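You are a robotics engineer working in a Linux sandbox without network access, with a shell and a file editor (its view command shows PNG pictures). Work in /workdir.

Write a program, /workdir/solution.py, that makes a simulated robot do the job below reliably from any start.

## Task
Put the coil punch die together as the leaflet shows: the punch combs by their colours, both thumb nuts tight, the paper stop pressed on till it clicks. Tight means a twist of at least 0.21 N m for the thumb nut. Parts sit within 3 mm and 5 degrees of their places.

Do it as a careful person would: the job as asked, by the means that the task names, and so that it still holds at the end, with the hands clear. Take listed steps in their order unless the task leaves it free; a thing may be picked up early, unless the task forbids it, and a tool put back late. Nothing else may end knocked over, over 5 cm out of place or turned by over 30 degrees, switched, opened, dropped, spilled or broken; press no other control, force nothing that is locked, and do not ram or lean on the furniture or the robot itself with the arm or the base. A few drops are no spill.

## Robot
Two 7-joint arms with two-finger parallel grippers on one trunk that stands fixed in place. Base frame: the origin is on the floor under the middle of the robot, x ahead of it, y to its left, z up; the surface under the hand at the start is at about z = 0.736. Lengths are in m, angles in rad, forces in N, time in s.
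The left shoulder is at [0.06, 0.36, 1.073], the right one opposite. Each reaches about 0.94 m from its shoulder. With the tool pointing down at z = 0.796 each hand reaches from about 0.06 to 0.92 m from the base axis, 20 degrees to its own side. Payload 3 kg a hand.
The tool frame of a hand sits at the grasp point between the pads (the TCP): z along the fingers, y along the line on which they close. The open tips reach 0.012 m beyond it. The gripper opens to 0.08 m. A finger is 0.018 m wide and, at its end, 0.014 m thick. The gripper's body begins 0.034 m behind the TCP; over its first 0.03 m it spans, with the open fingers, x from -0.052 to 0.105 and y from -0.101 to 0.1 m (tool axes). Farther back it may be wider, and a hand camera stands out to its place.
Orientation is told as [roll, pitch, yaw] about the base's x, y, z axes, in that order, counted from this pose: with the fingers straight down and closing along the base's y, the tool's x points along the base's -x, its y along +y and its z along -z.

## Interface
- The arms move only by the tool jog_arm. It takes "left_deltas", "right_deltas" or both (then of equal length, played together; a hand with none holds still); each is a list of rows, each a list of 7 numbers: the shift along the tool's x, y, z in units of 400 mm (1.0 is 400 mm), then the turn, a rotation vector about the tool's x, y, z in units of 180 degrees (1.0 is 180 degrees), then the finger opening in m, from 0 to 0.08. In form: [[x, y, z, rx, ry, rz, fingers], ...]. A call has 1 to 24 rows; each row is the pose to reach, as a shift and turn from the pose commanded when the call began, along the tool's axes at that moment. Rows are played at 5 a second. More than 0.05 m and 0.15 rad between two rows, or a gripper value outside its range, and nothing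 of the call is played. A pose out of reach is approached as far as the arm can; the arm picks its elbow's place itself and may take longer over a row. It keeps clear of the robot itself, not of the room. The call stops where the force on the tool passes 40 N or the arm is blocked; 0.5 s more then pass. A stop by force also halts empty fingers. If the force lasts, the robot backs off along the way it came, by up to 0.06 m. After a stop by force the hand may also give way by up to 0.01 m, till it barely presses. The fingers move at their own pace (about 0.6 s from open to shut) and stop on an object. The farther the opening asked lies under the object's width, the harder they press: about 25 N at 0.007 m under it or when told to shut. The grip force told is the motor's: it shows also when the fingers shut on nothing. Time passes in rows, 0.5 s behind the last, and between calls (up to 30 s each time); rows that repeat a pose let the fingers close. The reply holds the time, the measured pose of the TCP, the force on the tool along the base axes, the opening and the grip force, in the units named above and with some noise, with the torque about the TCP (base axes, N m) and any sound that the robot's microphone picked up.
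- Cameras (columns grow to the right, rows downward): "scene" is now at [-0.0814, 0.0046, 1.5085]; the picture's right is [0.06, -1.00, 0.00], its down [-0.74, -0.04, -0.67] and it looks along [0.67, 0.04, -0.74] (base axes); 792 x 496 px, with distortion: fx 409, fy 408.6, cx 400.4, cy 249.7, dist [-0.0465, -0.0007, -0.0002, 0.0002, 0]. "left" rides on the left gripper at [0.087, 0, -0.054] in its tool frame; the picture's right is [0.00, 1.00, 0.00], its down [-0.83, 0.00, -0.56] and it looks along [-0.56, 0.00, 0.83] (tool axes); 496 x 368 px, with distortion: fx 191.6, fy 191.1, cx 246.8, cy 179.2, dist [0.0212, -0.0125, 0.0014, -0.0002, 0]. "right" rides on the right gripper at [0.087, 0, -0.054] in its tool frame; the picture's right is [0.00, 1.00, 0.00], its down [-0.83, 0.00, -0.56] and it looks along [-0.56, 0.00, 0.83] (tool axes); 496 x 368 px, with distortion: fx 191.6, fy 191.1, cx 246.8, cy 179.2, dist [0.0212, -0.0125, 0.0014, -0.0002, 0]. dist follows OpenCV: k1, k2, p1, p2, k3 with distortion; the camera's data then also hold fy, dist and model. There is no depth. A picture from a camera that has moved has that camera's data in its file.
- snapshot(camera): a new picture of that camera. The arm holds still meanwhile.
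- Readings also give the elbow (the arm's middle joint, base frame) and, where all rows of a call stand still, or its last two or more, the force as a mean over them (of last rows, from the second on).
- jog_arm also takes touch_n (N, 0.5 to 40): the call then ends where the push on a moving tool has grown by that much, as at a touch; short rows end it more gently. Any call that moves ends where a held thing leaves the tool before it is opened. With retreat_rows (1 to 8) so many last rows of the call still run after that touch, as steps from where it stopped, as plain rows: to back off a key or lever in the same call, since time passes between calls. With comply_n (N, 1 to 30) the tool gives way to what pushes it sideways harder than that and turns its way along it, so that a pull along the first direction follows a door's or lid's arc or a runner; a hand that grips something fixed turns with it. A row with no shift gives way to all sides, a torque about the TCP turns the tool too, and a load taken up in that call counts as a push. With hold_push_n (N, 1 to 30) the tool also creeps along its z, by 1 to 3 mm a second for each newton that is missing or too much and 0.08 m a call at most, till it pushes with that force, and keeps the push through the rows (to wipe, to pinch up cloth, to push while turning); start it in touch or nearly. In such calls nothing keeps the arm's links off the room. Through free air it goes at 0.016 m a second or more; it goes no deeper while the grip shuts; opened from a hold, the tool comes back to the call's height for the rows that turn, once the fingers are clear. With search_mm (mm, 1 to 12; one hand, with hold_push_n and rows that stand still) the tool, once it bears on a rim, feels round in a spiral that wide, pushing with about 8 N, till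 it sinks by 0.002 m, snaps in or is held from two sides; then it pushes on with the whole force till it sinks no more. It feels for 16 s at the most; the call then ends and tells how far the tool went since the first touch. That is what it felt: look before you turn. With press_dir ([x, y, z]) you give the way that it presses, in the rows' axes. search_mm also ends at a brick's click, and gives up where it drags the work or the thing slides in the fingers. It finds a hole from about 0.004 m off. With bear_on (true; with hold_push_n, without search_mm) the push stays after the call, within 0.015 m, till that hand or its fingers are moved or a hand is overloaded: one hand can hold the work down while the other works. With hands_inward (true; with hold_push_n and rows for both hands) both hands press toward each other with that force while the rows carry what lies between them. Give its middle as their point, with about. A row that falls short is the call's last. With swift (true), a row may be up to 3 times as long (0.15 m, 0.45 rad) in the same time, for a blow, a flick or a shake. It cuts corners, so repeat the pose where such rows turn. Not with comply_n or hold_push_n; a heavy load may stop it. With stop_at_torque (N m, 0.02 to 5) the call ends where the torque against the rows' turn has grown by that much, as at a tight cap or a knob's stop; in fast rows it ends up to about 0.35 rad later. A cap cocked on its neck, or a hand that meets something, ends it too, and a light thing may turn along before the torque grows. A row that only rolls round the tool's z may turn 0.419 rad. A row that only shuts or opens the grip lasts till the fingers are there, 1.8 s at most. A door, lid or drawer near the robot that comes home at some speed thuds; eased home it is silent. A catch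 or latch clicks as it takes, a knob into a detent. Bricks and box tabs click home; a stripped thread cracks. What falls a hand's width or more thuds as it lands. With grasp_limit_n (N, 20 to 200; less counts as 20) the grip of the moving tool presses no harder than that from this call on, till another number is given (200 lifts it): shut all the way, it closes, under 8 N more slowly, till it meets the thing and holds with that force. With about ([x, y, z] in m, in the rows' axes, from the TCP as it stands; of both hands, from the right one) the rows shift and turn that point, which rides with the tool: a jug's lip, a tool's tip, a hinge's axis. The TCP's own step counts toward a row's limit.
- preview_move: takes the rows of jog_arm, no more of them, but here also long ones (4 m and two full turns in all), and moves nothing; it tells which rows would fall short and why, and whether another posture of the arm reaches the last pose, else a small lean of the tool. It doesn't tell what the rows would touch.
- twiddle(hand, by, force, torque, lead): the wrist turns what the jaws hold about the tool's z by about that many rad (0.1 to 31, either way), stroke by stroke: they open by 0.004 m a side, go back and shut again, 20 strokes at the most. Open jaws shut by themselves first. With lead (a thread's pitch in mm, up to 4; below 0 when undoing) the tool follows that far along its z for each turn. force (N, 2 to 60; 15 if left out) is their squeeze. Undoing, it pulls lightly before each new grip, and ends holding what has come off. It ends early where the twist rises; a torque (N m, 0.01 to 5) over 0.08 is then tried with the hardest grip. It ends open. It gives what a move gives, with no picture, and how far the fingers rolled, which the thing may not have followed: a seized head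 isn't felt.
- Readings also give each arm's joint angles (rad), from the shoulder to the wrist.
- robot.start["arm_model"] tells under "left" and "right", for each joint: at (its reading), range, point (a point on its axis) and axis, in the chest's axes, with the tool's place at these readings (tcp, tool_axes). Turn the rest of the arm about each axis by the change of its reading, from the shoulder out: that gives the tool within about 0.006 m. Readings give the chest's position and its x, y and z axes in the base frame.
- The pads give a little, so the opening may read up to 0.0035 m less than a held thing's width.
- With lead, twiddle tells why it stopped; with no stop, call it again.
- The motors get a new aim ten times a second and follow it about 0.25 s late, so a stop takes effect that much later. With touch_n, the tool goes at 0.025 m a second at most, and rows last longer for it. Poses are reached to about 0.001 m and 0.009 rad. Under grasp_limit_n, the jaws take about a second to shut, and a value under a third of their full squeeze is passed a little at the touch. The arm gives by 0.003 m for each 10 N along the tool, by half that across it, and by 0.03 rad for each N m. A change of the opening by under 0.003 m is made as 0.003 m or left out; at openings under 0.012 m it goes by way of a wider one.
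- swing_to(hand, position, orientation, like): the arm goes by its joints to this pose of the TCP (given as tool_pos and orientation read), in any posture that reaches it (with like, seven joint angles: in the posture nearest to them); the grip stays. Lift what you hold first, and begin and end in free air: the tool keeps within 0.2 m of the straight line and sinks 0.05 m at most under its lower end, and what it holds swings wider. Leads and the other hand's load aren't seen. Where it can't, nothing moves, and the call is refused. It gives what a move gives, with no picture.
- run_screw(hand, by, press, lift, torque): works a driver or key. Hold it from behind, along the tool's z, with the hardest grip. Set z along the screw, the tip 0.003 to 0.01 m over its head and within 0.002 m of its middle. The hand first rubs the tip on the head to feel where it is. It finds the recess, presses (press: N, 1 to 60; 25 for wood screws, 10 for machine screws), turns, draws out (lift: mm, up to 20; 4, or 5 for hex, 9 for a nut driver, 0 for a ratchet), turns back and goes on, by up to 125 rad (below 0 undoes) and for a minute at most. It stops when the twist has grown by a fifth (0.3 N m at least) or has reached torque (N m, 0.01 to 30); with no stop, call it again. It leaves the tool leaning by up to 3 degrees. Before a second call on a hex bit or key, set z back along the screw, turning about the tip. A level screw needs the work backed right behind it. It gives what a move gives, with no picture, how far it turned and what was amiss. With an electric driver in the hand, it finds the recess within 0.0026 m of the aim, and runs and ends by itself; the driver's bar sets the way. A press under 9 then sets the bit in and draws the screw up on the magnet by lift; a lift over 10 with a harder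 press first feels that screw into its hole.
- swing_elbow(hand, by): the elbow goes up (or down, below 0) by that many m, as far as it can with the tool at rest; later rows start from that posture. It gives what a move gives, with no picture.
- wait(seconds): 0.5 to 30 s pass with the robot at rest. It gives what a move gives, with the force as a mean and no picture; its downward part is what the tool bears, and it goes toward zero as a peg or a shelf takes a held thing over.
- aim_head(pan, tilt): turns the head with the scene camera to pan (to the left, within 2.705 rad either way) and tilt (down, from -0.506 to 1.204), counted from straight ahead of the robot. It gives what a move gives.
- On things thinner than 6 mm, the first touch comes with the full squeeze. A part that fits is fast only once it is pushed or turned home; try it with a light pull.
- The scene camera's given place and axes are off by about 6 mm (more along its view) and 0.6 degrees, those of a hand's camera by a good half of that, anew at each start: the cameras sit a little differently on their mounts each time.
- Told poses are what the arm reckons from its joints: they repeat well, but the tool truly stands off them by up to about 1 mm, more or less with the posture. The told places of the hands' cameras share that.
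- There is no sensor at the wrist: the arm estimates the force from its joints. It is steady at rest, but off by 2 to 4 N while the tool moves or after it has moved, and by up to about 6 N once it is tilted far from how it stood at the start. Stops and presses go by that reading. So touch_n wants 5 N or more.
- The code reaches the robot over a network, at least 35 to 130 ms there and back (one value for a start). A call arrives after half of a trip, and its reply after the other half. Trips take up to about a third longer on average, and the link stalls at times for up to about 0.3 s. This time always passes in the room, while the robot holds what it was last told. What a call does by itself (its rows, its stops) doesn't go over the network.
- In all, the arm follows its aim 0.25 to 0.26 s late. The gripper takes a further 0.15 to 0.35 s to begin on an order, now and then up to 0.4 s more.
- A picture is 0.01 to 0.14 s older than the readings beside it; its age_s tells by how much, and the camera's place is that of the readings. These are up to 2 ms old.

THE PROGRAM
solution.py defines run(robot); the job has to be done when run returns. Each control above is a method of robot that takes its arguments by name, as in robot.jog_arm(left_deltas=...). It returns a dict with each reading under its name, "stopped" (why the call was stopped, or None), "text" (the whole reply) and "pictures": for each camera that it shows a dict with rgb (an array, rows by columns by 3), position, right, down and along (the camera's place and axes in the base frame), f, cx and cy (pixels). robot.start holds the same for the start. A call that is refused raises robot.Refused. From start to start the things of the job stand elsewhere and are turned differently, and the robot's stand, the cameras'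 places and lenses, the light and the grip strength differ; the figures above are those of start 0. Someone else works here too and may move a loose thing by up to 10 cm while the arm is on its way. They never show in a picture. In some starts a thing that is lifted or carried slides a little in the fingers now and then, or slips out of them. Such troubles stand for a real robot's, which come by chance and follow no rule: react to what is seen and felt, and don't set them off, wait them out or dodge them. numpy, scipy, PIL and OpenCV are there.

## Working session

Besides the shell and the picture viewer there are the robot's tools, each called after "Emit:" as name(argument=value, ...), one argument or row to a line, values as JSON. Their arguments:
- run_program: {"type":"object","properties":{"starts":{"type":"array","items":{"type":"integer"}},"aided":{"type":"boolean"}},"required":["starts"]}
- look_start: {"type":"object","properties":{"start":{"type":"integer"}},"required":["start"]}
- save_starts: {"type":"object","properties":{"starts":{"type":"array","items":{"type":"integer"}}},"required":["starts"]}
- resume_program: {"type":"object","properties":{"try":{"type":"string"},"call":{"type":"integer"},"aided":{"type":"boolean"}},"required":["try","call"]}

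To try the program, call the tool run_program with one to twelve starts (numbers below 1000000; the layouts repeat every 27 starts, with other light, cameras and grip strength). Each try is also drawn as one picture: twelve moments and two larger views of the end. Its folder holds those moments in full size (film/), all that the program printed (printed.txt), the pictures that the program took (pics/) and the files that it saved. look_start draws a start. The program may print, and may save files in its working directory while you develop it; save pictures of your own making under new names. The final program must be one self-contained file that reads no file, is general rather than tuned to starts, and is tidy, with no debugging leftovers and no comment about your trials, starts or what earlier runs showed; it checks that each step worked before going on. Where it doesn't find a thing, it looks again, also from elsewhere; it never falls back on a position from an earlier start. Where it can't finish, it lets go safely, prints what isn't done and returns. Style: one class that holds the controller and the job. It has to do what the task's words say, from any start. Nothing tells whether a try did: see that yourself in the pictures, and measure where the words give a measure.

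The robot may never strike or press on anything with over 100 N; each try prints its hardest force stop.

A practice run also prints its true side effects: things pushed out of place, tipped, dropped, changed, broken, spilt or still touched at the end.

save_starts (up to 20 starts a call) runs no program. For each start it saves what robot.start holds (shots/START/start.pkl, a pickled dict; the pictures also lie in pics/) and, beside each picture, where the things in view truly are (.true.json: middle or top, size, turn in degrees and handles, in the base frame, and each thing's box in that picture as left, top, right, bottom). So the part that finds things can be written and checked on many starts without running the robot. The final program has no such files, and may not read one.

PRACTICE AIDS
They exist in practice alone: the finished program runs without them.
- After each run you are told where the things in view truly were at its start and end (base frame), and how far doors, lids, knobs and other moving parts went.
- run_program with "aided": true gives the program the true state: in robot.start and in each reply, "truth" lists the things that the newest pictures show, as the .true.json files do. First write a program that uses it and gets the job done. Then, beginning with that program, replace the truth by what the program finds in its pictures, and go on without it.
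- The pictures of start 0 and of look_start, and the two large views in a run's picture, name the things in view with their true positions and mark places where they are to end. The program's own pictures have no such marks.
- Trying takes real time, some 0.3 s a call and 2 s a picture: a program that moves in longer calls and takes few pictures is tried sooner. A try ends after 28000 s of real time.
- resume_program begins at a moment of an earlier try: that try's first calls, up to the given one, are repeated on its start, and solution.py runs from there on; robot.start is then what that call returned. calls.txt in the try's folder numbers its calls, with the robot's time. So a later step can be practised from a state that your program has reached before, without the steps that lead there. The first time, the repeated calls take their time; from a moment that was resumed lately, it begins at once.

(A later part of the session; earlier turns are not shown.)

```bash
cd /workdir && sed -n 1,480p src/job.py
```

```text
# ---------------------------------------------------------------- the controller and the job

TABLE_GUESS = 0.736
WORKSPACE = np.array([[0.3, -0.55], [1.1, -0.55], [1.1, 0.75], [0.3, 0.75]])
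LOOSE_FORMS = (DIE_PLATE, GUIDE_PLATE, TOP_BAR, PAN, *COMBS.values(), SLEEVE, RING, STOP, NUT)
CLOSE, NEAR, FAR = (0.15, 0.19, 0.25), (0.22, 0.28, 0.35), (0.3, 0.38, 0.46)
FAIR_RATING = 0.38
RELAY_COST = 1.2
TIGHT_TWIST = 0.21
FASTENED_FROM = {'nut': 11 * MM, 'stop': 11 * MM}


class DieAssembler:
    """Drives both arms and puts the die together.

    A RuntimeError stands for a setback within a step. What has to be seen to before the work goes on, such as
    looking for a part that has gone astray, waits in the list of chores.
    """

    def __init__(self, robot):
        self.robot = robot
        start = robot.start
        chest = frame(start['chest position'], np.array(start['chest axes']).T)
        self.hands = [Record(name=name, side=side, arm=make_arm(start['arm_model'][name], chest), load=None,
                             camera=Record(name=name, error=np.eye(4)), asked=0.08, parked=False)
                      for name, side in (('left', 1), ('right', -1))]
        self.head = Record(name='scene', error=np.eye(4))
        self.cameras = [self.head] + [hand.camera for hand in self.hands]
        self.table, self.region, self.bare, self.clutter = TABLE_GUESS, WORKSPACE, None, []
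        self.shoe, self.fixtures, self.loose, self.seated = None, [], [], []
        self.holds, self.chores, self.mishaps = {}, [], []
        self.clicks, self.last_sight, self.vain_hunts = 0, None, 0
        self.read(start)
        for hand in self.hands:
            hand.aim = hand.T

    # ---- what is known

    def known(self, *without):
        things = self.fixtures + self.seated + self.loose + [self.shoe] * (self.shoe is not None)
        return [t for t in things if all(t is not w for w in without)]

    def forget(self, thing):
        self.loose = [t for t in self.loose if t is not thing]

    def empty(self, places):
        return [p for p in places if all(t.place is not p for t in self.seated)]

    def has_arrived(self, thing, place):
        """Whether a loose part is at the place, or as near to it as it gets before it is made fast."""
        short = FASTENED_FROM.get(thing.form.kind, 0)
        return thing.form is place.form and lies_at(thing, self.shoe.T @ place.T, 2 * MM + short / 6, 2 * MM + short)

    def ground(self, *without):
        return ground_of(self.known(*without), self.table, self.clutter)

    def uncharted(self):
        """A stand-in for the table and all on it, as long as that has not been seen."""
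        blocks = [box((640, 0, 0), (560, 1400, 240)), box((900, 100, 0), (500, 1000, 580))]
        return ground_of([Record(form=Record(solids=blocks), T=frame(self.table * Z))], self.table)

    def holds_for(self, form):
        key = form.kind, form.colour
        if key not in self.holds:
            self.holds[key] = holds_of(form)
        return self.holds[key]

    # ---- moving

    def read(self, reply):
        for hand in self.hands:
            get = {key[len(hand.name) + 1:]: value for key, value in reply.items() if key.startswith(hand.name)}
            hand.T = frame(get['tool_pos'], Rotation.from_euler('xyz', get['orientation']).as_matrix()) @ DOWN
            hand.q, hand.force, hand.opening = np.array(get['joint angles']), np.array(get['ft_force']), get['width']
        self.clicks += any(word in reply['text'].partition('heard:')[2] for word in ('snap', 'click'))
        if 'left the tool' in (reply.get('stopped') or ''):
            self.read(self.robot.wait(seconds=1.0))
        return reply

    def play(self, hand, poses, **options):
        """Plays tool poses as rows and returns the reply."""
        rows = [np.r_[step[:3, 3] / 0.4, rotvec(step[:3, :3]) / np.pi, hand.asked].tolist()
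                for step in (inv(hand.aim) @ T for T in poses)]
        reply = self.read(self.robot.jog_arm(**{hand.name + '_deltas': rows}, **options))
        if reply['stopped']:
            way = offset(hand.aim, poses[-1])
            share = (hand.T - hand.aim)[:3, 3] @ way[:3] / (way[:3] @ way[:3] + 1e-9)
            poses = [nudged(hand.aim, way * np.clip(share, 0, 1))]
        hand.aim, hand.parked = poses[-1], False
        if 'now the measured one' in reply['text']:
            hand.aim = hand.T
        return reply

    @staticmethod
    def anchor(hand):
        """With the tool in free air, takes the measured pose for the commanded one if the two have parted."""
        if norm(offset(hand.aim, hand.T) * [1, 1, 1, 0.05, 0.05, 0.05]) > 1.5 * MM:
            hand.aim = hand.T

    def jog(self, hand, goal, step=0.02, **options):
        """Moves the tool straight to the goal, by step a row; returns why it was stopped, if it was."""
        way = offset(hand.aim, goal)
        count = int(max(norm(way[:3]) / step, norm(way[3:]) / min(5 * step + 0.02, 0.12))) + 1
        poses = [nudged(hand.aim, way * k / count) for k in range(1, count + 1)]
        for k in range(0, count, 24):
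            stopped = self.play(hand, poses[k:k + 24], **options)['stopped']
            if stopped:
                return stopped
        return None

    def descend(self, hand, goal, step, touch=6):
        """Lowers the tool to the goal unless it touches something; tells how far above the goal it ended."""
        stopped = self.jog(hand, goal, step, touch_n=touch)
        self.note('down', hand, goal, stopped)
        self.check_load(hand)
        return hand.T[2, 3] - goal[2, 3]

    def rise(self, hand, height):
        self.anchor(hand)
        self.jog(hand, raised(hand.aim, height), 6 * MM)
        self.anchor(hand)
        self.check_load(hand)

    def set_jaws(self, hand, opening):
        if abs(opening - hand.asked) > MM / 2:
            hand.asked = float(np.clip(opening, 0, 0.08))
            self.play(hand, [hand.aim] * 2)

    @staticmethod
    def riding_points(hand):
        points = [BODY_POINTS[::2], finger_points(max(hand.opening, 0))[::3]]
        if hand.load:
            points.append(apply(hand.grip, surface_points(hand.load.form.solids, 8 * MM)))
        return np.vstack(points)

    def get_clear(self, hand, ground):
        """Lifts the hand straight up out of whatever it is among."""
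        gap = headroom(ground, hand.T, self.riding_points(hand))
        if gap < 13 * MM:
            self.rise(hand, min(18 * MM - gap, 0.12))

    def follow(self, hand, T, q, ground):
        """Takes the tool through free air to the pose T, in the posture q; a load stays over the table if it can."""
        self.get_clear(hand, ground)
        find_way = partial(route, hand.arm, ground, self.riding_points(hand), hand.q, q)
        stops = (hand.load and find_way(self.region)) or find_way()
        self.note('route', hand, stops, find_way)
        if stops is None:
            raise RuntimeError('no free way for the arm')
        if hand.load and hand.load.form.radius < 0.05:
            stops = kept_low(hand.arm, ground, self.riding_points(hand), hand.q, stops)
        for k, stop in enumerate(stops, 1):
            goal = T if k == len(stops) else forward(hand.arm, stop[None])[0][0]
            angles = Rotation.from_matrix((goal @ DOWN)[:3, :3]).as_euler('xyz')
            reply = self.read(self.robot.swing_to(hand=hand.name, position=goal[:3, 3].tolist(),
                                                  orientation=angles.tolist(), like=stop.tolist()))
            hand.aim, hand.parked = hand.T if reply['stopped'] else goal, False
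            self.check_load(hand)
            if reply['stopped']:
                raise RuntimeError('the arm was stopped on its way: ' + reply['stopped'])

    def park(self, hand, ground):
        if not hand.parked:
            T = frame([0.33, 0.6 * hand.side, self.table + 0.33]) @ tool_pose(0.6 * hand.side, 0)
            self.follow(hand, T, postures(hand.arm, ground, T[None])[0][0], ground)
            hand.parked = True

    def travel(self, hand, T, q, ground):
        """Takes the tool to the pose T once the other arm is out of the way; empty jaws are opened there."""
        for other in self.hands:
            if other is not hand:
                self.park(other, ground)
        self.follow(hand, T, q, ground)
        if not hand.load:
            self.set_jaws(hand, 0.08)

    def hover(self, hand, T, q, least):
        """Travels to a free place above the pose T."""
        ground, points = self.ground(), self.riding_points(hand)
        if not hand.load:
            points = np.vstack([points, finger_points(0.08)[::3]])
        inward = unit((hand.arm.points[1] - T[:3, 3]) * [1, 1, 0])
        for back in (0, 0.01, 0.02, 0.04):
            above = frame(back * inward) @ T
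            above = raised(above, max(least, 18 * MM - min(headroom(ground, pose, points) for pose in (T, above))))
            found = near_posture(hand.arm, above, q)
            if found is not None:
                return self.travel(hand, above, found, ground)
        raise RuntimeError('the place above the work is out of reach')

    # ---- seeing

    def snap(self, camera):
        self.read(self.robot.wait(seconds=0.5))
        picture = self.robot.snapshot(camera=camera.name)['pictures'][camera.name]
        return make_view(picture, camera, np.vstack([arm_solids(h.arm, h.q, h.T, h.opening) for h in self.hands]))

    def look_at(self, point, count, distances, hands=None, ground=None):
        """New views of a point from directions that differ from each other."""
        solids = solids_of([t for t in self.known() if norm(t.T[:3, 3] - point) > 0.03])
        solids = solids[distance(solids, point[None] + 4 * MM * Z)[:, 0] > MM]
        ground = ground or self.ground()
        offers = [v for hand in hands or self.hands for v in viewpoints(hand, ground, solids, point, distances)]
        views = []
        while offers and len(views) < count:
            ways = np.array([unit(v.T[:3, 3] - point) for v in views] + [-Z])
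            offers.sort(key=lambda v: v.cost + 0.5 * v.hand.parked + 0.12 * np.abs(v.q - v.hand.q).max()
                        - 2.5 * min(norm(ways - v.way).min(), 0.9) - 0.7 * v.way[2])
            offer = offers.pop(0)
            try:
                self.travel(offer.hand, offer.T, offer.q, ground)
            except (RuntimeError, self.robot.Refused):
                continue
            views.append(self.snap(offer.hand.camera))
        return views

    def overview(self, ground, pan=0.1, tilt=0.85):
        for hand in self.hands:
            self.park(hand, ground)
        self.read(self.robot.aim_head(pan=pan, tilt=tilt))
        return self.snap(self.head)

    def calibrate(self, things, views, reaches):
        """Fits the things and the cameras' mounts together."""
        beliefs = [belief(t.T, 30, 0.0005, 0.1) if t.form.kind in FIXTURES else loose_belief(t) for t in things]
        adjust(things, beliefs, views, self.known(*things), reaches, 0.4, self.cameras)
        self.table = self.shoe.T[2, 3]

    def area(self, form, point=None, radius=0.0):
        """Where to look for a thing. A part may lie on the table or just beside it, but not under the leaflet."""
        sheet = height_map(solids_of([t for t in self.fixtures if t.form is LEAFLET]), self.table) - self.table

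        def includes(P):
            if form.kind in FIXTURES:
                return within(self.region, P) > -0.01
            reach = np.min([norm(P[..., :2] - hand.arm.points[1, :2]) for hand in self.hands], 0)
            near = point is None or norm(P[..., :2] - point[:2]) < radius
            return (within(self.region, P) > -0.1) & (reach < 0.9 + form.radius) & (sheet[cells_of(P)] < 0.015) & near

        if point is None:
            bounds = np.array([self.region.min(0) - 0.1, self.region.max(0)])
            return Record(bounds=bounds, includes=includes, top=self.region, ledge=38 * MM)
        return Record(bounds=point[:2] + [[-radius], [radius]], includes=includes, top=self.region, ledge=115 * MM)

    def in_clutter(self, thing):
        return any(cv2.pointPolygonTest(o, thing.T[:2, 3].tolist(), True) > -0.015 for o in self.clutter)

    def search(self, form, count, views, point=None, radius=0.0):
        """The likeliest things of a shape in the views: anywhere on the table, or round a point."""
        found = detect(form, count, views, self.known(), self.table, self.area(form, point, radius))
        found = [t for t in found if self.area(form).includes(t.T[:3, 3])
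                 and (t.rating > CLEAR_RATING or not self.in_clutter(t))]
        for view in views:
            view.maps.clear()
        self.note('found', form, found, views)
        return found[:count]

    def find_shoe(self):
        """Finds the shoe, and measures by it where the cameras sit and how high the table is; returns the views."""
        ground = self.uncharted()
        shifts = 4 * MM * np.array(list(itertools.product(range(-13, 14), range(-11, 12), range(-5, 6))))
        for pan, tilt in ((0.1, 0.85), (-0.3, 0.7), (0.5, 0.7)):
            self.shoe, self.table = None, TABLE_GUESS
            for camera in self.cameras:
                camera.error = np.eye(4)
            wide = self.overview(ground, pan, tilt)
            for shoe in self.search(SHOE, 1, [wide]):
                point, heading = shoe.T[:3, 3], frame(R=shoe.T[:3, :3])
                views = [v for hand in self.hands for v in self.look_at(point + 0.02 * Z, 3, FAR, [hand], ground)]
                shift = shifts[sweep(SHOE, heading[None], point + shifts, views, 2.5, 100).argmax()]
                self.head.error = frame(shift @ wide.told[:3, :3])
                self.shoe, shoe.T, wide.T = shoe, frame(shift) @ shoe.T, wide.told @ self.head.error
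                views.append(wide)
                self.calibrate([shoe], views, ((8, 6, 5), (4, 3, 3)))
                self.shoe = polished(fitted(SHOE, shoe.T, views, [], self.table), views, [], self.table)
                self.calibrate([self.shoe], views, ((5, 4, 3), (2, 2, 1.5)))
                self.note('shoe', shift, self.shoe.rating, edge_agreement(SHOE, self.shoe.T, views, solids_of([]))[0])
                if edge_agreement(SHOE, self.shoe.T, views, solids_of([]))[0] > FAIR_RATING:
                    return views
        raise RuntimeError('the die shoe is not to be seen')

    def chart(self, views):
        """Finds the leaflet, the table's outline, the board and the rack; returns a grid and where it is bare."""
        self.fixtures, self.region = [], WORKSPACE
        self.fixtures += self.search(LEAFLET, 1, views)
        grid, bare = bare_table(views, self.known(), self.table, WORKSPACE)
        self.region = table_outline(grid, bare)
        for form in (BOARD, RACK):
            self.fixtures.append(wooden_slab(form, views, self.known(), self.table, self.region))
        filled = cv2.morphologyEx(np.uint8(bare), cv2.MORPH_CLOSE, np.ones((11, 11)))
        self.bare = grid[cv2.erode(filled, np.ones((9, 9))) > 0]
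        return grid, bare

    def survey(self):
        """Finds the shoe, the things round it and the loose parts."""
        views = self.find_shoe()
        self.chart(views)
        for fixture, count in zip(self.fixtures[-2:], (5, 3)):
            views += self.look_at(fixture.T[:3, 3] + 0.02 * Z, count, NEAR)
        for hand in self.hands:
            views += self.look_at(self.shoe.T[:3, 3] + 0.04 * Z, 2, (0.2, 0.26), [hand])
        self.calibrate([self.shoe, self.fixtures[-2]], views, ((4, 3, 2), (2, 1.5)))
        grid, bare = self.chart(views)
        for form in LOOSE_FORMS:
            count = sum(place.form is form for place in PLACES)
            found = [t for t in self.search(form, count, views) if t.rating > 0.3]
            self.loose += found
            self.chores += [partial(self.hunt, form, self.fixtures[-2].T[:3, 3])] * (count - len(found))
            if form.kind != 'plate':
                self.clutter = clutter_outlines(grid, bare, self.known(), self.table, self.region)
        self.calibrate([self.shoe, self.fixtures[-2]] + [t for t in self.loose if t.rating > CLEAR_RATING], views,
                       ((2, 1.5, 1.5),))

    def inspect(self, thing):
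        """Takes a close look at a loose part; if it is there, it is known anew and returned."""
        form, point = thing.form, thing.T[:3, 3]
        views = self.look_at(point, 3, NEAR if form.radius > 0.05 else CLOSE)
        self.forget(thing)
        found = [polished(fitted(form, thing.T, views, self.known(), self.table), views, self.known(), self.table)]
        if found[0].rating < 0.65:
            found += self.search(form, 1, views, point, 0.03 + form.radius)
        thing = best_rated(found)
        self.note('found', form, [thing], views)
        if thing.rating < (CLEAR_RATING if self.in_clutter(thing) else FAIR_RATING):
            return None
        thing.inspected = True
        self.loose.append(thing)
        self.clutter = [o for o in self.clutter if cv2.pointPolygonTest(o, thing.T[:2, 3].tolist(), False) < 0]
        return thing

    def hunt(self, form, point):
        """Looks for a part round a point, then farther and farther off. It may also have fallen into its place."""
        homes = [self.shoe.T @ place.T for place in self.empty(PLACES) if place.form is form]
        area, heights = self.area(RING), widened(self.ground().heights, 30)
        spots = grid_over(area.bounds, 0.02)
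        spots = spots[area.includes(spots) & (within(self.region, spots) > -0.06)]
        for tile in tiles_round(point[:2], spots, spots[within(self.region, spots) > 0]):
            middle = np.r_[tile, min(heights[cells_of(tile)], self.table + 0.05) + 0.01]
            views = self.look_at(middle, 4, NEAR)
            guesses = [fitted(form, T, views, self.known(), self.table) for T in homes]
            for guess in distinct(guesses + self.search(form, 1, views, middle, TILE_RADIUS + form.radius))[:1]:
                if guess.rating > 0.2 and self.inspect(guess):
                    return
        self.vain_hunts += 1

    def lose(self, thing, point):
        self.forget(thing)
        self.chores.append(partial(self.hunt, thing.form, point))

    def review(self, thing):
        if not self.inspect(thing):
            self.lose(thing, thing.T[:3, 3])

    def relocate_die(self):
        """Measures afresh where the die stands."""
        die, others = joined(self.shoe, self.seated), self.known(self.shoe, *self.seated)
        views = self.look_at(die.T[:3, 3] + 0.12 * Z, 4, CLOSE[1:])
        seen = fitted(die.form, die.T, views, others, self.table)
        if seen.rating < FAIR_RATING:
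            seen = best_rated([seen] + detect(die.form, 1, views, others, self.table, self.area(SHOE)))
        self.note('found', SHOE, [seen], views)
        if seen.rating < 0.2:
            raise RuntimeError('the die shoe is not to be seen')
        seen.T = frame([*seen.T[:2, 3], self.table], seen.T[:3, :3])
        adjust([seen], [belief(seen.T, [3, 3, 0.1], 0.0005, 0.03)], views, others, ((3, 2), (1.5, 1.5)), 0.4)
        self.shift_die(seen.T)

    def shift_die(self, T):
        step = T @ inv(self.shoe.T)
        for thing in [self.shoe] + self.seated:
            thing.T = step @ thing.T

    def measure_load(self, hand, slack):
        """Measures how the part sits in the jaws, also if it has slid since the last look; returns the view."""
        view = self.snap(hand.camera)
        self.check_load(hand)
        thing, known, before = hand.load, self.known(), hand.T @ hand.grip
        (last_view, last_pose), self.last_sight = self.last_sight, (view, hand.T)

        def refit(T, slack):
            guess = Record(form=thing.form, T=T)
            shifts, turns = np.array([slack, 0.3, slack]), np.array([0.006, 0.06 * slack, 0.006])
            adjust([guess], [belief(T, shifts, turns, axes=hand.T[:3, :3])], [view], known, ((5, 4, 3), (2, 1.5)))
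            guess.rating, earlier = (edge_agreement(thing.form, pose @ inv(hand.T) @ guess.T, [v], solids_of(known))[0]
                                     for v, pose in ((view, hand.T), (last_view, last_pose)))
            guess.gain = guess.rating - earlier
            return guess

        pads = hand.T @ frame(PAD_MIDDLE * Z)
        turns = np.array([frame(R=pads[:3, :3]) @ turn(Y, a) @ inv(pads) @ before
                          for a in np.arange(-0.7, 0.7, min(0.1, 2 * MM / thing.form.radius))])
        places = apply(pads, MM * np.array([(x, 0, z) for x in range(-12, 13, 2) for z in range(-12, 13, 2)]))
        scores = sweep(thing.form, turns, places, [view], 2.0)
        tops = zip(*np.unravel_index(np.argsort(-scores, axis=None)[:18:3], scores.shape))
        kept, slid = refit(before, slack), [refit(frame(places[i]) @ turns[j], 3) for i, j in tops]
        best = best_rated([kept] + [s for s in slid if kept.gain < -0.15 < 0.15 < s.gain
                                    and s.rating > max(kept.rating + 0.2, FAIR_RATING)])
        thing.T, thing.rating, hand.grip = best.T, best.rating, inv(hand.T) @ best.T
        self.note('load', thing, view, before, kept.gain, best_rated(slid).gain, kept.rating, best_rated(slid).rating)
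        return view

    def measure_base(self, base, view, load):
        """The pose of the shoe or the board as it shows in this view."""
        riders = self.seated if base is self.shoe else []
        others, fits = self.known(base, *riders) + [load], [joined(base, riders), joined(base, riders)]
        for fit, slack in zip(fits, (0.2, 1.0)):
            adjust([fit], [belief(fit.T, slack, 0.005 * slack, 0.01 * slack)], [view], others,
                   ((2.5 + 3 * slack, 2 + slack), (1.5, 1.5)))
            fit.rating, fit.count = edge_agreement(fit.form, fit.T, [view], solids_of(others))
        seen = fits[1] if fits[1].rating > fits[0].rating + 0.2 and fits[1].count > 60 else fits[0]
        self.note('die', seen, view, base.T, seen.count, fits[0].rating, fits[1].rating)
        if base is self.shoe and seen.rating < 0.2 and seen.count > 100:
            self.chores.append(self.relocate_die)
            raise RuntimeError('the die is not where it was')
        return seen.T

    def look_over(self, thing, place, views):
        """Measures how far down a part has gone that was let go at its place."""
        guesses, others = [], self.known(thing)
        for height in np.arange(0, place.drop + 8 * MM, 2.5 * MM):
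            guess = Record(form=thing.form, T=raised(self.shoe.T @ place.T, height))
            adjust([guess], [belief(guess.T, [1, 1, 3], 0.04)], views, others, ((3, 2), (1.5, 1.5)))
            guess.rating = edge_agreement(guess.form, guess.T, views, solids_of(others))[0]
            guesses.append(guess)
        best = best_rated(guesses)
        thing.T, thing.rating = best.T, best.rating
        self.note('seat', thing, views[0], self.shoe.T @ place.T)

    # ---- planning

    def options(self, ground, form, holds, T, drop=0.0, care=1.0, hands=None):
        """The ways to hold a thing at the pose T; those like one that went wrong before cost more."""
        options = hold_options(hands or self.hands, ground, form, holds, T, 4 * MM, drop, care)
        for option, bad in itertools.product(options.values(), self.mishaps):
            apart = (option.poses - bad)[:, :3] * [1, 1, 1, 30]
            option.costs += 1.5 * np.exp(-3 * (apart ** 2).sum((1, 2)))
        return options

    def reach_for(self, ground, form, holds, T, drop=0.0):
        """The best way to put a hand on a thing at the pose T, or None."""
        options = self.options(ground, form, holds, T, drop)
        return best_transfer(self.hands, holds, options, options)

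    def stopovers(self, form, ground):
        """Groups of places where a part can be left for a while, the handiest group first."""
        if form.kind == 'comb':
            board, pins = self.fixtures[-2], -form.hull[:, 2].min() - 10 * MM
            slots = [frame([*slot[9:11], 48 * MM]) @ turn(Z, np.pi / 2) for slot in SLOTS]
            yield [Record(place=None, base=board, T=T, entry=pins, drop=3 * MM, penalty=0) for T in slots
                   if room(ground.heights, (board.T @ T)[None], surface_points(form.solids[:1], 4 * MM))[0] > -2 * MM]
        shoulders = np.array([hand.arm.points[1] for hand in self.hands])
        skin = surface_points(form.solids, 5 * MM)
        for spot in itertools.islice(free_spots(ground, self.bare, self.region, shoulders), 4):
            poses = [(frame(spot) @ T, penalty) for T, penalty in resting_poses(form)]
            yield [Record(place=None, base=None, T=T, entry=0, drop=MM, penalty=penalty) for T, penalty in poses
                   if room(ground.maps[4], T[None], skin)[0] > -MM and within(self.region, apply(T, skin)).min() > 0]

    def plan_move(self, thing, source, places):
        """The first leg of the cheapest way to get a part to one of the places, by stopovers if need be; or None."""
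        form, holds, ground = thing.form, self.holds_for(thing.form), self.ground(thing)
        seats = [Record(place=p, base=self.shoe, T=p.T, entry=p.entry, drop=p.drop, penalty=0) for p in places]
        stations, best = [], None
        for level, group in enumerate(itertools.chain([seats], self.stopovers(form, ground))):
            for station in group:
                station.options = self.options(ground, form, holds, pose_of(station), station.drop)
                station.rest = 0 if station.place else np.inf if places else station.penalty
            stations += group
            for _, a, b in itertools.product(range(3), stations, stations):
                if b.rest + RELAY_COST < a.rest and (leg := best_transfer(self.hands, holds, a.options, b.options)):
                    a.rest = min(a.rest, a.penalty + RELAY_COST + leg.cost + b.rest)
            for station in stations:
                leg = best_transfer(self.hands, holds, source, station.options)
                if leg and leg.cost + station.rest < (best.total if best else np.inf):
                    best = Record(**vars(leg), station=station, total=leg.cost + station.rest)
            if best and best.total < 3.2 + 3 * level:
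                break
        return best
```

```bash
cd /workdir && sed -n 480,704p src/job.py; sed -n 780,960p src/job.py
```

```text
    def choose(self, things, places, care):
        """A part that can be moved on, the easiest first but those on the die before all, with the plan; or None."""
        ranked = []
        for thing in things:
            holds = self.holds_for(thing.form)
            source = self.options(self.ground(thing), thing.form, holds, thing.T, care=care)
            on_die = (np.abs(apply(inv(self.shoe.T), thing.T[:3, 3])[:2]) < SHOE.solids[0, 12:14]).all()
            ranked.append((min((holds.costs + o.costs).min() for o in source.values()) - 10 * on_die, thing, source))
        for cost, thing, source in sorted(ranked, key=lambda entry: entry[0]):
            own = [place for place in places if place.form is thing.form and not stands_on_edge(thing)]
            if np.isfinite(cost) and (plan := self.plan_move(thing, source, own)):
                return thing, plan
        return None

    def plan_leg(self, form, leg, grounds):
        """The cheapest way to take a part along a leg, pressing on it or gripping it; each later ground costs more."""
        point = apply(leg.poses[0], leg.end * X)
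        depths = first_hits(placed(form.solids, leg.poses[0]), point + Z, point + 3 * MM * spokes(12))
        means = [(STOP, PRESSING_HOLDS, frame(point + Z * (1 - depths.min())), 1.5)]
        if form.radius > 0.05 and not leg.end:
            means.append((form, sliding_holds(form), leg.poses[0], 0))
        plans = []
        for (k, ground), (like, holds, T, penalty) in itertools.product(enumerate(grounds), means):
            if all(plan.cost > 3 * k for plan in plans):
                source = self.options(ground, like, holds, T, care=0.2)
                if plan := best_slide(self.hands, ground, holds, source, leg.length * leg.way):
                    plan.cost += penalty + 3 * k
                    plans.append(plan)
        return min(plans, key=lambda plan: plan.cost, default=None)

    def plan_slide(self, thing):
        """The first leg of the cheapest way to slide a part to where it can be lifted, and where it ends; or None.

        How high the clutter stands is not known, so the hand passes over it as high as it can.
        """
        grounds = [ground_of(self.known(thing), self.table, self.clutter, height) for height in (0.055, 0.035, 0.015)]
        form, ground, best, least = thing.form, grounds[0], None, np.inf
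        for legs in slide_paths(ground, self.region, thing):
            cost = sum(25 * leg.length + RELAY_COST for leg in legs)
            if cost + 2 * len(legs) > least:
                break
            ends = [frame(-short * legs[-1].way) @ legs[-1].poses[-1] for short in (0, 5 * MM)]
            lifts = [self.reach_for(ground, form, self.holds_for(form), settled(ground, form, T)) for T in ends]
            cost += max(lift.cost if lift else np.inf for lift in lifts)
            for leg in legs[::-1]:
                plan = cost < least and self.plan_leg(form, leg, grounds)
                cost += plan.cost if plan else np.inf
            if cost < least:
                best, least = (plan, settled(ground, form, legs[0].poses[-1])), cost
        return best

    def placement(self, hand, station, ground):
        """The best way to leave the held part at the station, as it sits in the jaws; or None."""
        holds = hold_set([(inv(hand.grip), hand.width, 0, 0)])
        options = self.options(ground, hand.load.form, holds, pose_of(station), station.drop + 2 * MM, 0.3, [hand])
        return best_transfer([hand], holds, options, options)

    # ---- handling

    def check_load(self, hand):
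        if hand.load and hand.opening < 2 * MM:
            thing, hand.load = hand.load, None
            self.lose(thing, hand.T[:3, 3])
            raise RuntimeError('the part has slipped out of the jaws')

    def open_round(self, hand, T, width, ground):
        """Opens the jaws wider than the width, by as much as there is room for at the pose T."""
        self.set_jaws(hand, width + next((s for s in (24 * MM, 16 * MM, 10 * MM, 7 * MM)
                                          if room(ground.maps[1], T[None], finger_points(width + s))[0] > 0), 4 * MM))

    def come_down(self, hand, T):
        """From above the pose T, lowers the empty hand to it."""
        self.jog(hand, frame([*T[:2, 3], hand.aim[2, 3]], T[:3, :3]))
        left = self.descend(hand, T, 4 * MM)
        if left > 2.5 * MM:
            left = self.descend(hand, T, 2 * MM, 5)
        if left > 2.5 * MM:
            raise RuntimeError('the fingers met something')

    def touch_down(self, hand, T):
        """From above the pose T, sets the shut fingers on what lies there; returns the force read just before."""
        self.set_jaws(hand, 0)
        self.come_down(hand, raised(T, 8 * MM))
        idle = hand.force
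        self.descend(hand, raised(T, -MM), MM)
        return idle

    def bear_down(self, hand, force, idle, lowest):
        """Lowers the tool bit by bit till it presses with the force or something clicks; tells whether it stayed
        above the lowest height."""
        clicks = self.clicks
        for _ in range(12):
            missing = force - (hand.force - idle)[2]
            if missing < 1.5 or norm(hand.force) > 33 or self.clicks > clicks or hand.T[2, 3] < lowest:
                break
            self.jog(hand, raised(hand.aim, -np.clip(0.2 * missing, 0.5, 1.5) * MM))
        self.note('bear', (hand.force - idle).round(1), ((hand.T - hand.aim)[:3, 3] / MM).round(1), hand.T[:3, 3])
        return hand.T[2, 3] > lowest

    def approach(self, thing, plan):
        """Takes the hand over a loose part for a last look at it; returns the tool's pose at the part."""
        self.hover(plan.hand, plan.take, plan.take_posture, 0.04)
        view, before, others = self.snap(plan.hand.camera), thing.T, self.known(thing)
        adjust([thing], [belief(thing.T, 1, 0.05)], [view], others, ((4, 3), (2, 1.5)))
        shown, count = edge_agreement(thing.form, thing.T, [view], solids_of(others))
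        self.note('pick', thing, view, before, shown, count)
        needed = 0.25 * (count > 15) if thing.inspected else 0.4
        thing.rating, thing.inspected = 0, False
        if shown < needed or norm(offset(before, thing.T) * [1, 1, 1, 0.015, 0.015, 0.015]) > 4 * MM:
            raise RuntimeError('the part is not where it was')
        return frame(thing.T[:3, 3] - before[:3, 3]) @ plan.take

    def grasp(self, thing, plan):
        """Closes a hand on a loose part."""
        hand, take = plan.hand, self.approach(thing, plan)
        self.open_round(hand, take, plan.width, self.ground(thing))
        self.come_down(hand, take)
        wide = hand.asked
        self.set_jaws(hand, 0)
        if not -4.5 * MM < hand.opening - plan.width < 3 * MM:
            self.note('opening', hand.opening)
            self.set_jaws(hand, wide)
            raise RuntimeError('the jaws did not close on the part')

    def pick(self, thing, plan):
        hand = plan.hand
        self.grasp(thing, plan)
        hand.load, hand.grip, hand.width = thing, inv(plan.hold), plan.width
        hand.grip[[0, 2], 3] = (inv(hand.T) @ thing.T)[[0, 2], 3]
        self.forget(thing)
        self.last_sight = self.snap(hand.camera), hand.T
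        self.rise(hand, 0.03)
        self.measure_load(hand, 1.0)

    def line_up(self, hand, station):
        """Brings the held part just over the station; returns the tool's pose with the part home, and the drop."""
        ground = self.ground()
        for _ in range(3):
            grip, way = hand.grip, self.placement(hand, station, ground)
            if way is None or abs(hand.opening - hand.width) > 5 * MM:
                raise RuntimeError('the part cannot be put there as it is held')
            home = raised(way.leave, -way.drop) @ grip
            self.hover(hand, way.leave, way.leave_posture, station.entry - way.drop + 0.02)
            self.jog(hand, raised(way.leave, station.entry - way.drop + 0.01), 5 * MM, touch_n=8)
            view = self.measure_load(hand, 0.6)
            if norm(offset(grip, hand.grip) * [1, 1, 1, 0.04, 0.04, 0.04]) < 3 * MM:
                break
        if station.base:
            home = self.measure_base(station.base, view, hand.load) @ inv(station.base.T) @ home
        goal = home @ inv(hand.grip)
        self.jog(hand, raised(goal, station.entry + 8 * MM), 2 * MM)
        return goal, way.drop

    def ease_in(self, hand, goal, entry, drop, enough):
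        """Lowers the held part over what guides it, feeling for the way where it catches; tells whether it came
        to within enough of the goal."""
        self.descend(hand, raised(goal, max(entry - 4 * MM, drop)), MM)
        if hand.T[2, 3] - goal[2, 3] < entry - 2.5 * MM:
            self.descend(hand, raised(goal, drop), 2 * MM)
        for _ in range(3):
            before = hand.T[2, 3]
            if before - goal[2, 3] < enough:
                break
            self.play(hand, [hand.aim] * 3, hold_push_n=7, press_dir=(-hand.aim[2, :3]).tolist(), search_mm=2.5)
            self.anchor(hand)
            self.note('down', hand, goal, 0)
            self.check_load(hand)
            if before - hand.T[2, 3] < 1.5 * MM:
                break
        return hand.T[2, 3] - goal[2, 3] < enough

    def deliver(self, hand, station):
        """Leaves the held part at the station."""
        thing, self.clicks = hand.load, 0
        for _ in range(2):
            goal, drop = self.line_up(hand, station)
            enough = FASTENED_FROM.get(thing.form.kind, drop + 2 * MM)
            if (self.ease_in(hand, goal, station.entry, drop, enough) if station.base
                    else self.descend(hand, raised(goal, -5 * MM), MM) < 12 * MM):
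                break
        else:
            self.chores += [self.relocate_die] * (station.base is self.shoe)
            raise RuntimeError('the part does not go home')
        short = hand.T[2, 3] - goal[2, 3] if station.place and thing.form.kind in FASTENED_FROM else 0
        self.release(hand)
        if station.base:
            thing.T, thing.rating = raised(goal, short) @ hand.grip, 1

    def release(self, hand):
        self.check_load(hand)
        thing, hand.load = hand.load, None
        thing.T, thing.rating = hand.T @ hand.grip, 0
        self.loose.append(thing)
        self.open_round(hand, hand.T, max(hand.width, hand.opening), self.ground(thing))
        self.rise(hand, 0.03)

    def set_down(self, hand):
        """Gets a part out of the hand and onto a free spot of the table, however it is held."""
        ground = self.ground()
        for group in self.stopovers(hand.load.form, ground):
            ways = [way for way in (self.placement(hand, s, ground) for s in group if not s.base) if way]
            if ways:
                way = min(ways, key=lambda w: w.cost)
                break
        else:
            spot = next(free_spots(ground, self.bare, self.region, hand.arm.points[1:2]))
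            poses = np.array([frame(spot + 0.1 * Z) @ tool_pose(yaw, 0) for yaw in np.arange(12) * np.pi / 6])
            q, costs = postures(hand.arm, ground, poses, hand.q)
            gaps = room(ground.maps[4], poses, self.riding_points(hand))
            k = np.argmin(costs - 100 * gaps)
            way = Record(leave=raised(poses[k], -gaps[k]), leave_posture=q[k])
        self.hover(hand, way.leave, way.leave_posture, 0.03)
        self.descend(hand, raised(way.leave, -0.02), 2 * MM)
        self.release(hand)

    def transfer(self, thing, plan):
        """Carries a part from where it lies to the plan's station. A pose counts as a mishap till it has worked."""
        self.note('plan', thing, plan)
        self.mishaps.append(plan.take)
        self.pick(thing, plan)
        self.mishaps[-1] = plan.leave
        self.deliver(plan.hand, plan.station)
        self.mishaps.pop()

        if not (fast and is_home(2 * MM)):
            thing.rating, thing.inspected = 0, False
            raise RuntimeError(f'the {place.name} is not home yet')
        self.forget(thing)
        self.seated.append(Record(form=thing.form, T=self.shoe.T @ place.T, place=place))

    def haul(self, plan):
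        """With the jaws shut on a thing, slides it as planned and lets go."""
        hand, goal = plan.hand, frame((plan.leave - plan.take)[:3, 3]) @ plan.hand.aim
        for touch in (30, 20, 20, 20):
            if not self.jog(hand, goal, 3 * MM, touch_n=touch) or norm(hand.force) > 24:
                break
        self.set_jaws(hand, plan.width + 5 * MM)
        self.rise(hand, 0.04)

    def drag(self, thing, plan):
        """Presses on top of a part with the shut fingers and takes it along as planned."""
        hand, shift = plan.hand, (plan.leave - plan.take)[:3, 3]
        idle, count = self.touch_down(hand, self.approach(thing, plan)), int(norm(shift) / 0.02) + 1
        for _ in range(count):
            if not self.bear_down(hand, 24 if thing.form.kind == 'plate' else 7, idle, plan.take[2, 3] - 9 * MM):
                break
            self.jog(hand, frame(shift / count) @ hand.aim, 3 * MM, touch_n=20)
        self.rise(hand, 0.04)

    def slide(self, thing):
        """Slides a part toward where it can be lifted; tells whether there was a way."""
        if not (choice := self.plan_slide(thing)):
            return False
        plan, outcome = choice
        self.note('SLIDE', thing.form.kind, plan.width, (plan.leave - plan.take)[:3, 3], plan.cost)
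        self.mishaps.append(plan.take)
        if plan.width:
            self.grasp(thing, plan)
            self.haul(plan)
        else:
            self.drag(thing, plan)
        thing.T = outcome
        return True

    def clear_round(self, thing):
        """Works at moving away a loose part that keeps the hands from this one; tells whether there is a way."""
        def is_free(*without):
            return self.reach_for(self.ground(thing, *without), thing.form, self.holds_for(thing.form), thing.T)

        neighbours = [] if is_free() else sorted(self.loose, key=lambda t: norm((t.T - thing.T)[:3, 3]))[1:5]
        for other in filter(is_free, neighbours):
            if in_doubt(other):
                self.review(other)
                return True
            if choice := self.choose([other], [], 1.0):
                self.transfer(*choice)
                return True
        return False

    def workable(self, T):
        """Whether the hands can get at every part's place with the shoe at the pose T."""
        parts = [Record(form=place.form, T=T @ place.T) for place in PLACES]
        for place in PLACES[::-1]:
            part = parts.pop()
            ground = ground_of(self.fixtures + [Record(form=SHOE, T=T)] + parts, self.table)
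            extra = {'nut': [TURNING_HOLD], 'stop': [PRESSING_HOLDS]}.get(part.form.kind, [])
            for holds in extra + [self.holds_for(part.form)]:
                plan = self.reach_for(ground, part.form, holds, part.T, place.drop)
                if plan is None or plan.cost > 4:
                    return False
        return True

    def plan_tow(self):
        """The shortest pull on a pillar that brings the whole die within reach, and where it ends; or None."""
        ground, skin = self.ground(self.shoe), surface_points(SHOE.solids[:1], 5 * MM)
        for length, heading, x in itertools.product((0.03, 0.045, 0.06, 0.08, 0.11), (0, 1, -1, 2, -2, 3, -3), PILLARS):
            pillar, across = np.array([x, AXIS, 0]) * MM, turn(Z, np.pi / 2 + 0.35 * heading)
            poses = towed(self.shoe.T, pillar, length * across[:3, 1])
            if slides_freely(ground, self.region, skin, poses):
                source = self.options(ground, SHOE, TOWING_HOLD, frame(apply(self.shoe.T, pillar)) @ across)
                plan = best_slide(self.hands, ground, TOWING_HOLD, source, length * across[:3, 1])
                if plan and self.workable(frame(0.01 * X) @ poses[-1]):
                    return plan, poses[-1]
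        return None

    # ---- the job

    def bring_within_reach(self):
        """Pulls the shoe nearer by a pillar if the hands could not finish the die where it stands."""
        for _ in range(5):
            if self.workable(frame(3 * MM * X) @ self.shoe.T) or not (tow := self.plan_tow()):
                return
            plan, end = tow
            self.note('DRAG', (plan.leave - plan.take)[:3, 3], end[:3, 3])
            try:
                self.hover(plan.hand, plan.take, plan.take_posture, 0.06)
                self.set_jaws(plan.hand, 0.04)
                self.come_down(plan.hand, plan.take)
                self.set_jaws(plan.hand, 0)
                self.haul(plan)
                self.shift_die(end)
            except (RuntimeError, self.robot.Refused) as setback:
                self.note('SETBACK', setback)
                print('Setback while pulling the shoe nearer:', setback)
                self.mishaps.append(plan.take)
            self.relocate_die()

    def advance(self, places):
        """Makes one move toward filling the places."""
        things = [t for t in self.loose if any(p.form is t.form for p in places)]
        if doubtful := [t for t in things if in_doubt(t)]:
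            self.review(doubtful[0])
        elif not things:
            self.chores.append(partial(self.hunt, places[0].form, self.shoe.T[:3, 3]))
            raise RuntimeError('the part is not to be seen')
        elif arrived := [(t, p) for t in things for p in places if self.has_arrived(t, p)]:
            self.confirm(*arrived[0])
        elif choice := self.choose(things, places, 1.0) or self.choose(things, places, 0.2):
            self.transfer(*choice)
        elif unchecked := [t for t in things if not t.inspected]:
            self.review(unchecked[0])
        elif not any(self.clear_round(t) or self.slide(t) for t in things):
            for thing in things:
                thing.rating, thing.inspected = 0, False
            raise RuntimeError('no hand can take hold of the part')

    def fill(self, places):
        """Does one step of the leaflet, going on after setbacks; tells whether it is done."""
        setbacks = 0
        for _ in range(30 + 20 * len(places)):
            if not self.empty(places) or setbacks > 8 + 2 * len(places) or self.vain_hunts > 4:
                break
            try:
                for hand in self.hands:
                    if hand.load:
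                        self.set_down(hand)
                if self.chores:
                    self.chores[0]()
                    del self.chores[0]
                else:
                    self.advance(self.empty(places))
            except (RuntimeError, self.robot.Refused) as setback:
                self.note('SETBACK', setback)
                print(f'Setback with the {places[0].form.kind}: {setback}')
                setbacks += 1
        return not self.empty(places)

    def withdraw(self):
        """Sets down what is held and takes both hands away from the work."""
        for hand in sorted(self.hands, key=lambda h: h.parked):
            try:
                if hand.load:
                    self.set_down(hand)
                self.park(hand, self.ground() if self.fixtures else self.uncharted())
            except (RuntimeError, self.robot.Refused) as setback:
                print(f'The {hand.name} hand stays where it is: {setback}')

    def assemble(self):
        try:
            self.survey()
            self.bring_within_reach()
            for places in STEPS:
                self.note('step', places)
                if not self.fill(places):
                    break
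        except (RuntimeError, self.robot.Refused) as setback:
            print('Cannot go on:', setback)
        self.withdraw()
        missing = [place.name for place in self.empty(PLACES)]
        print('Not done: ' + ', '.join(missing) if missing else 'The die is put together.')


def run(robot):
    DieAssembler(robot).assemble()
```

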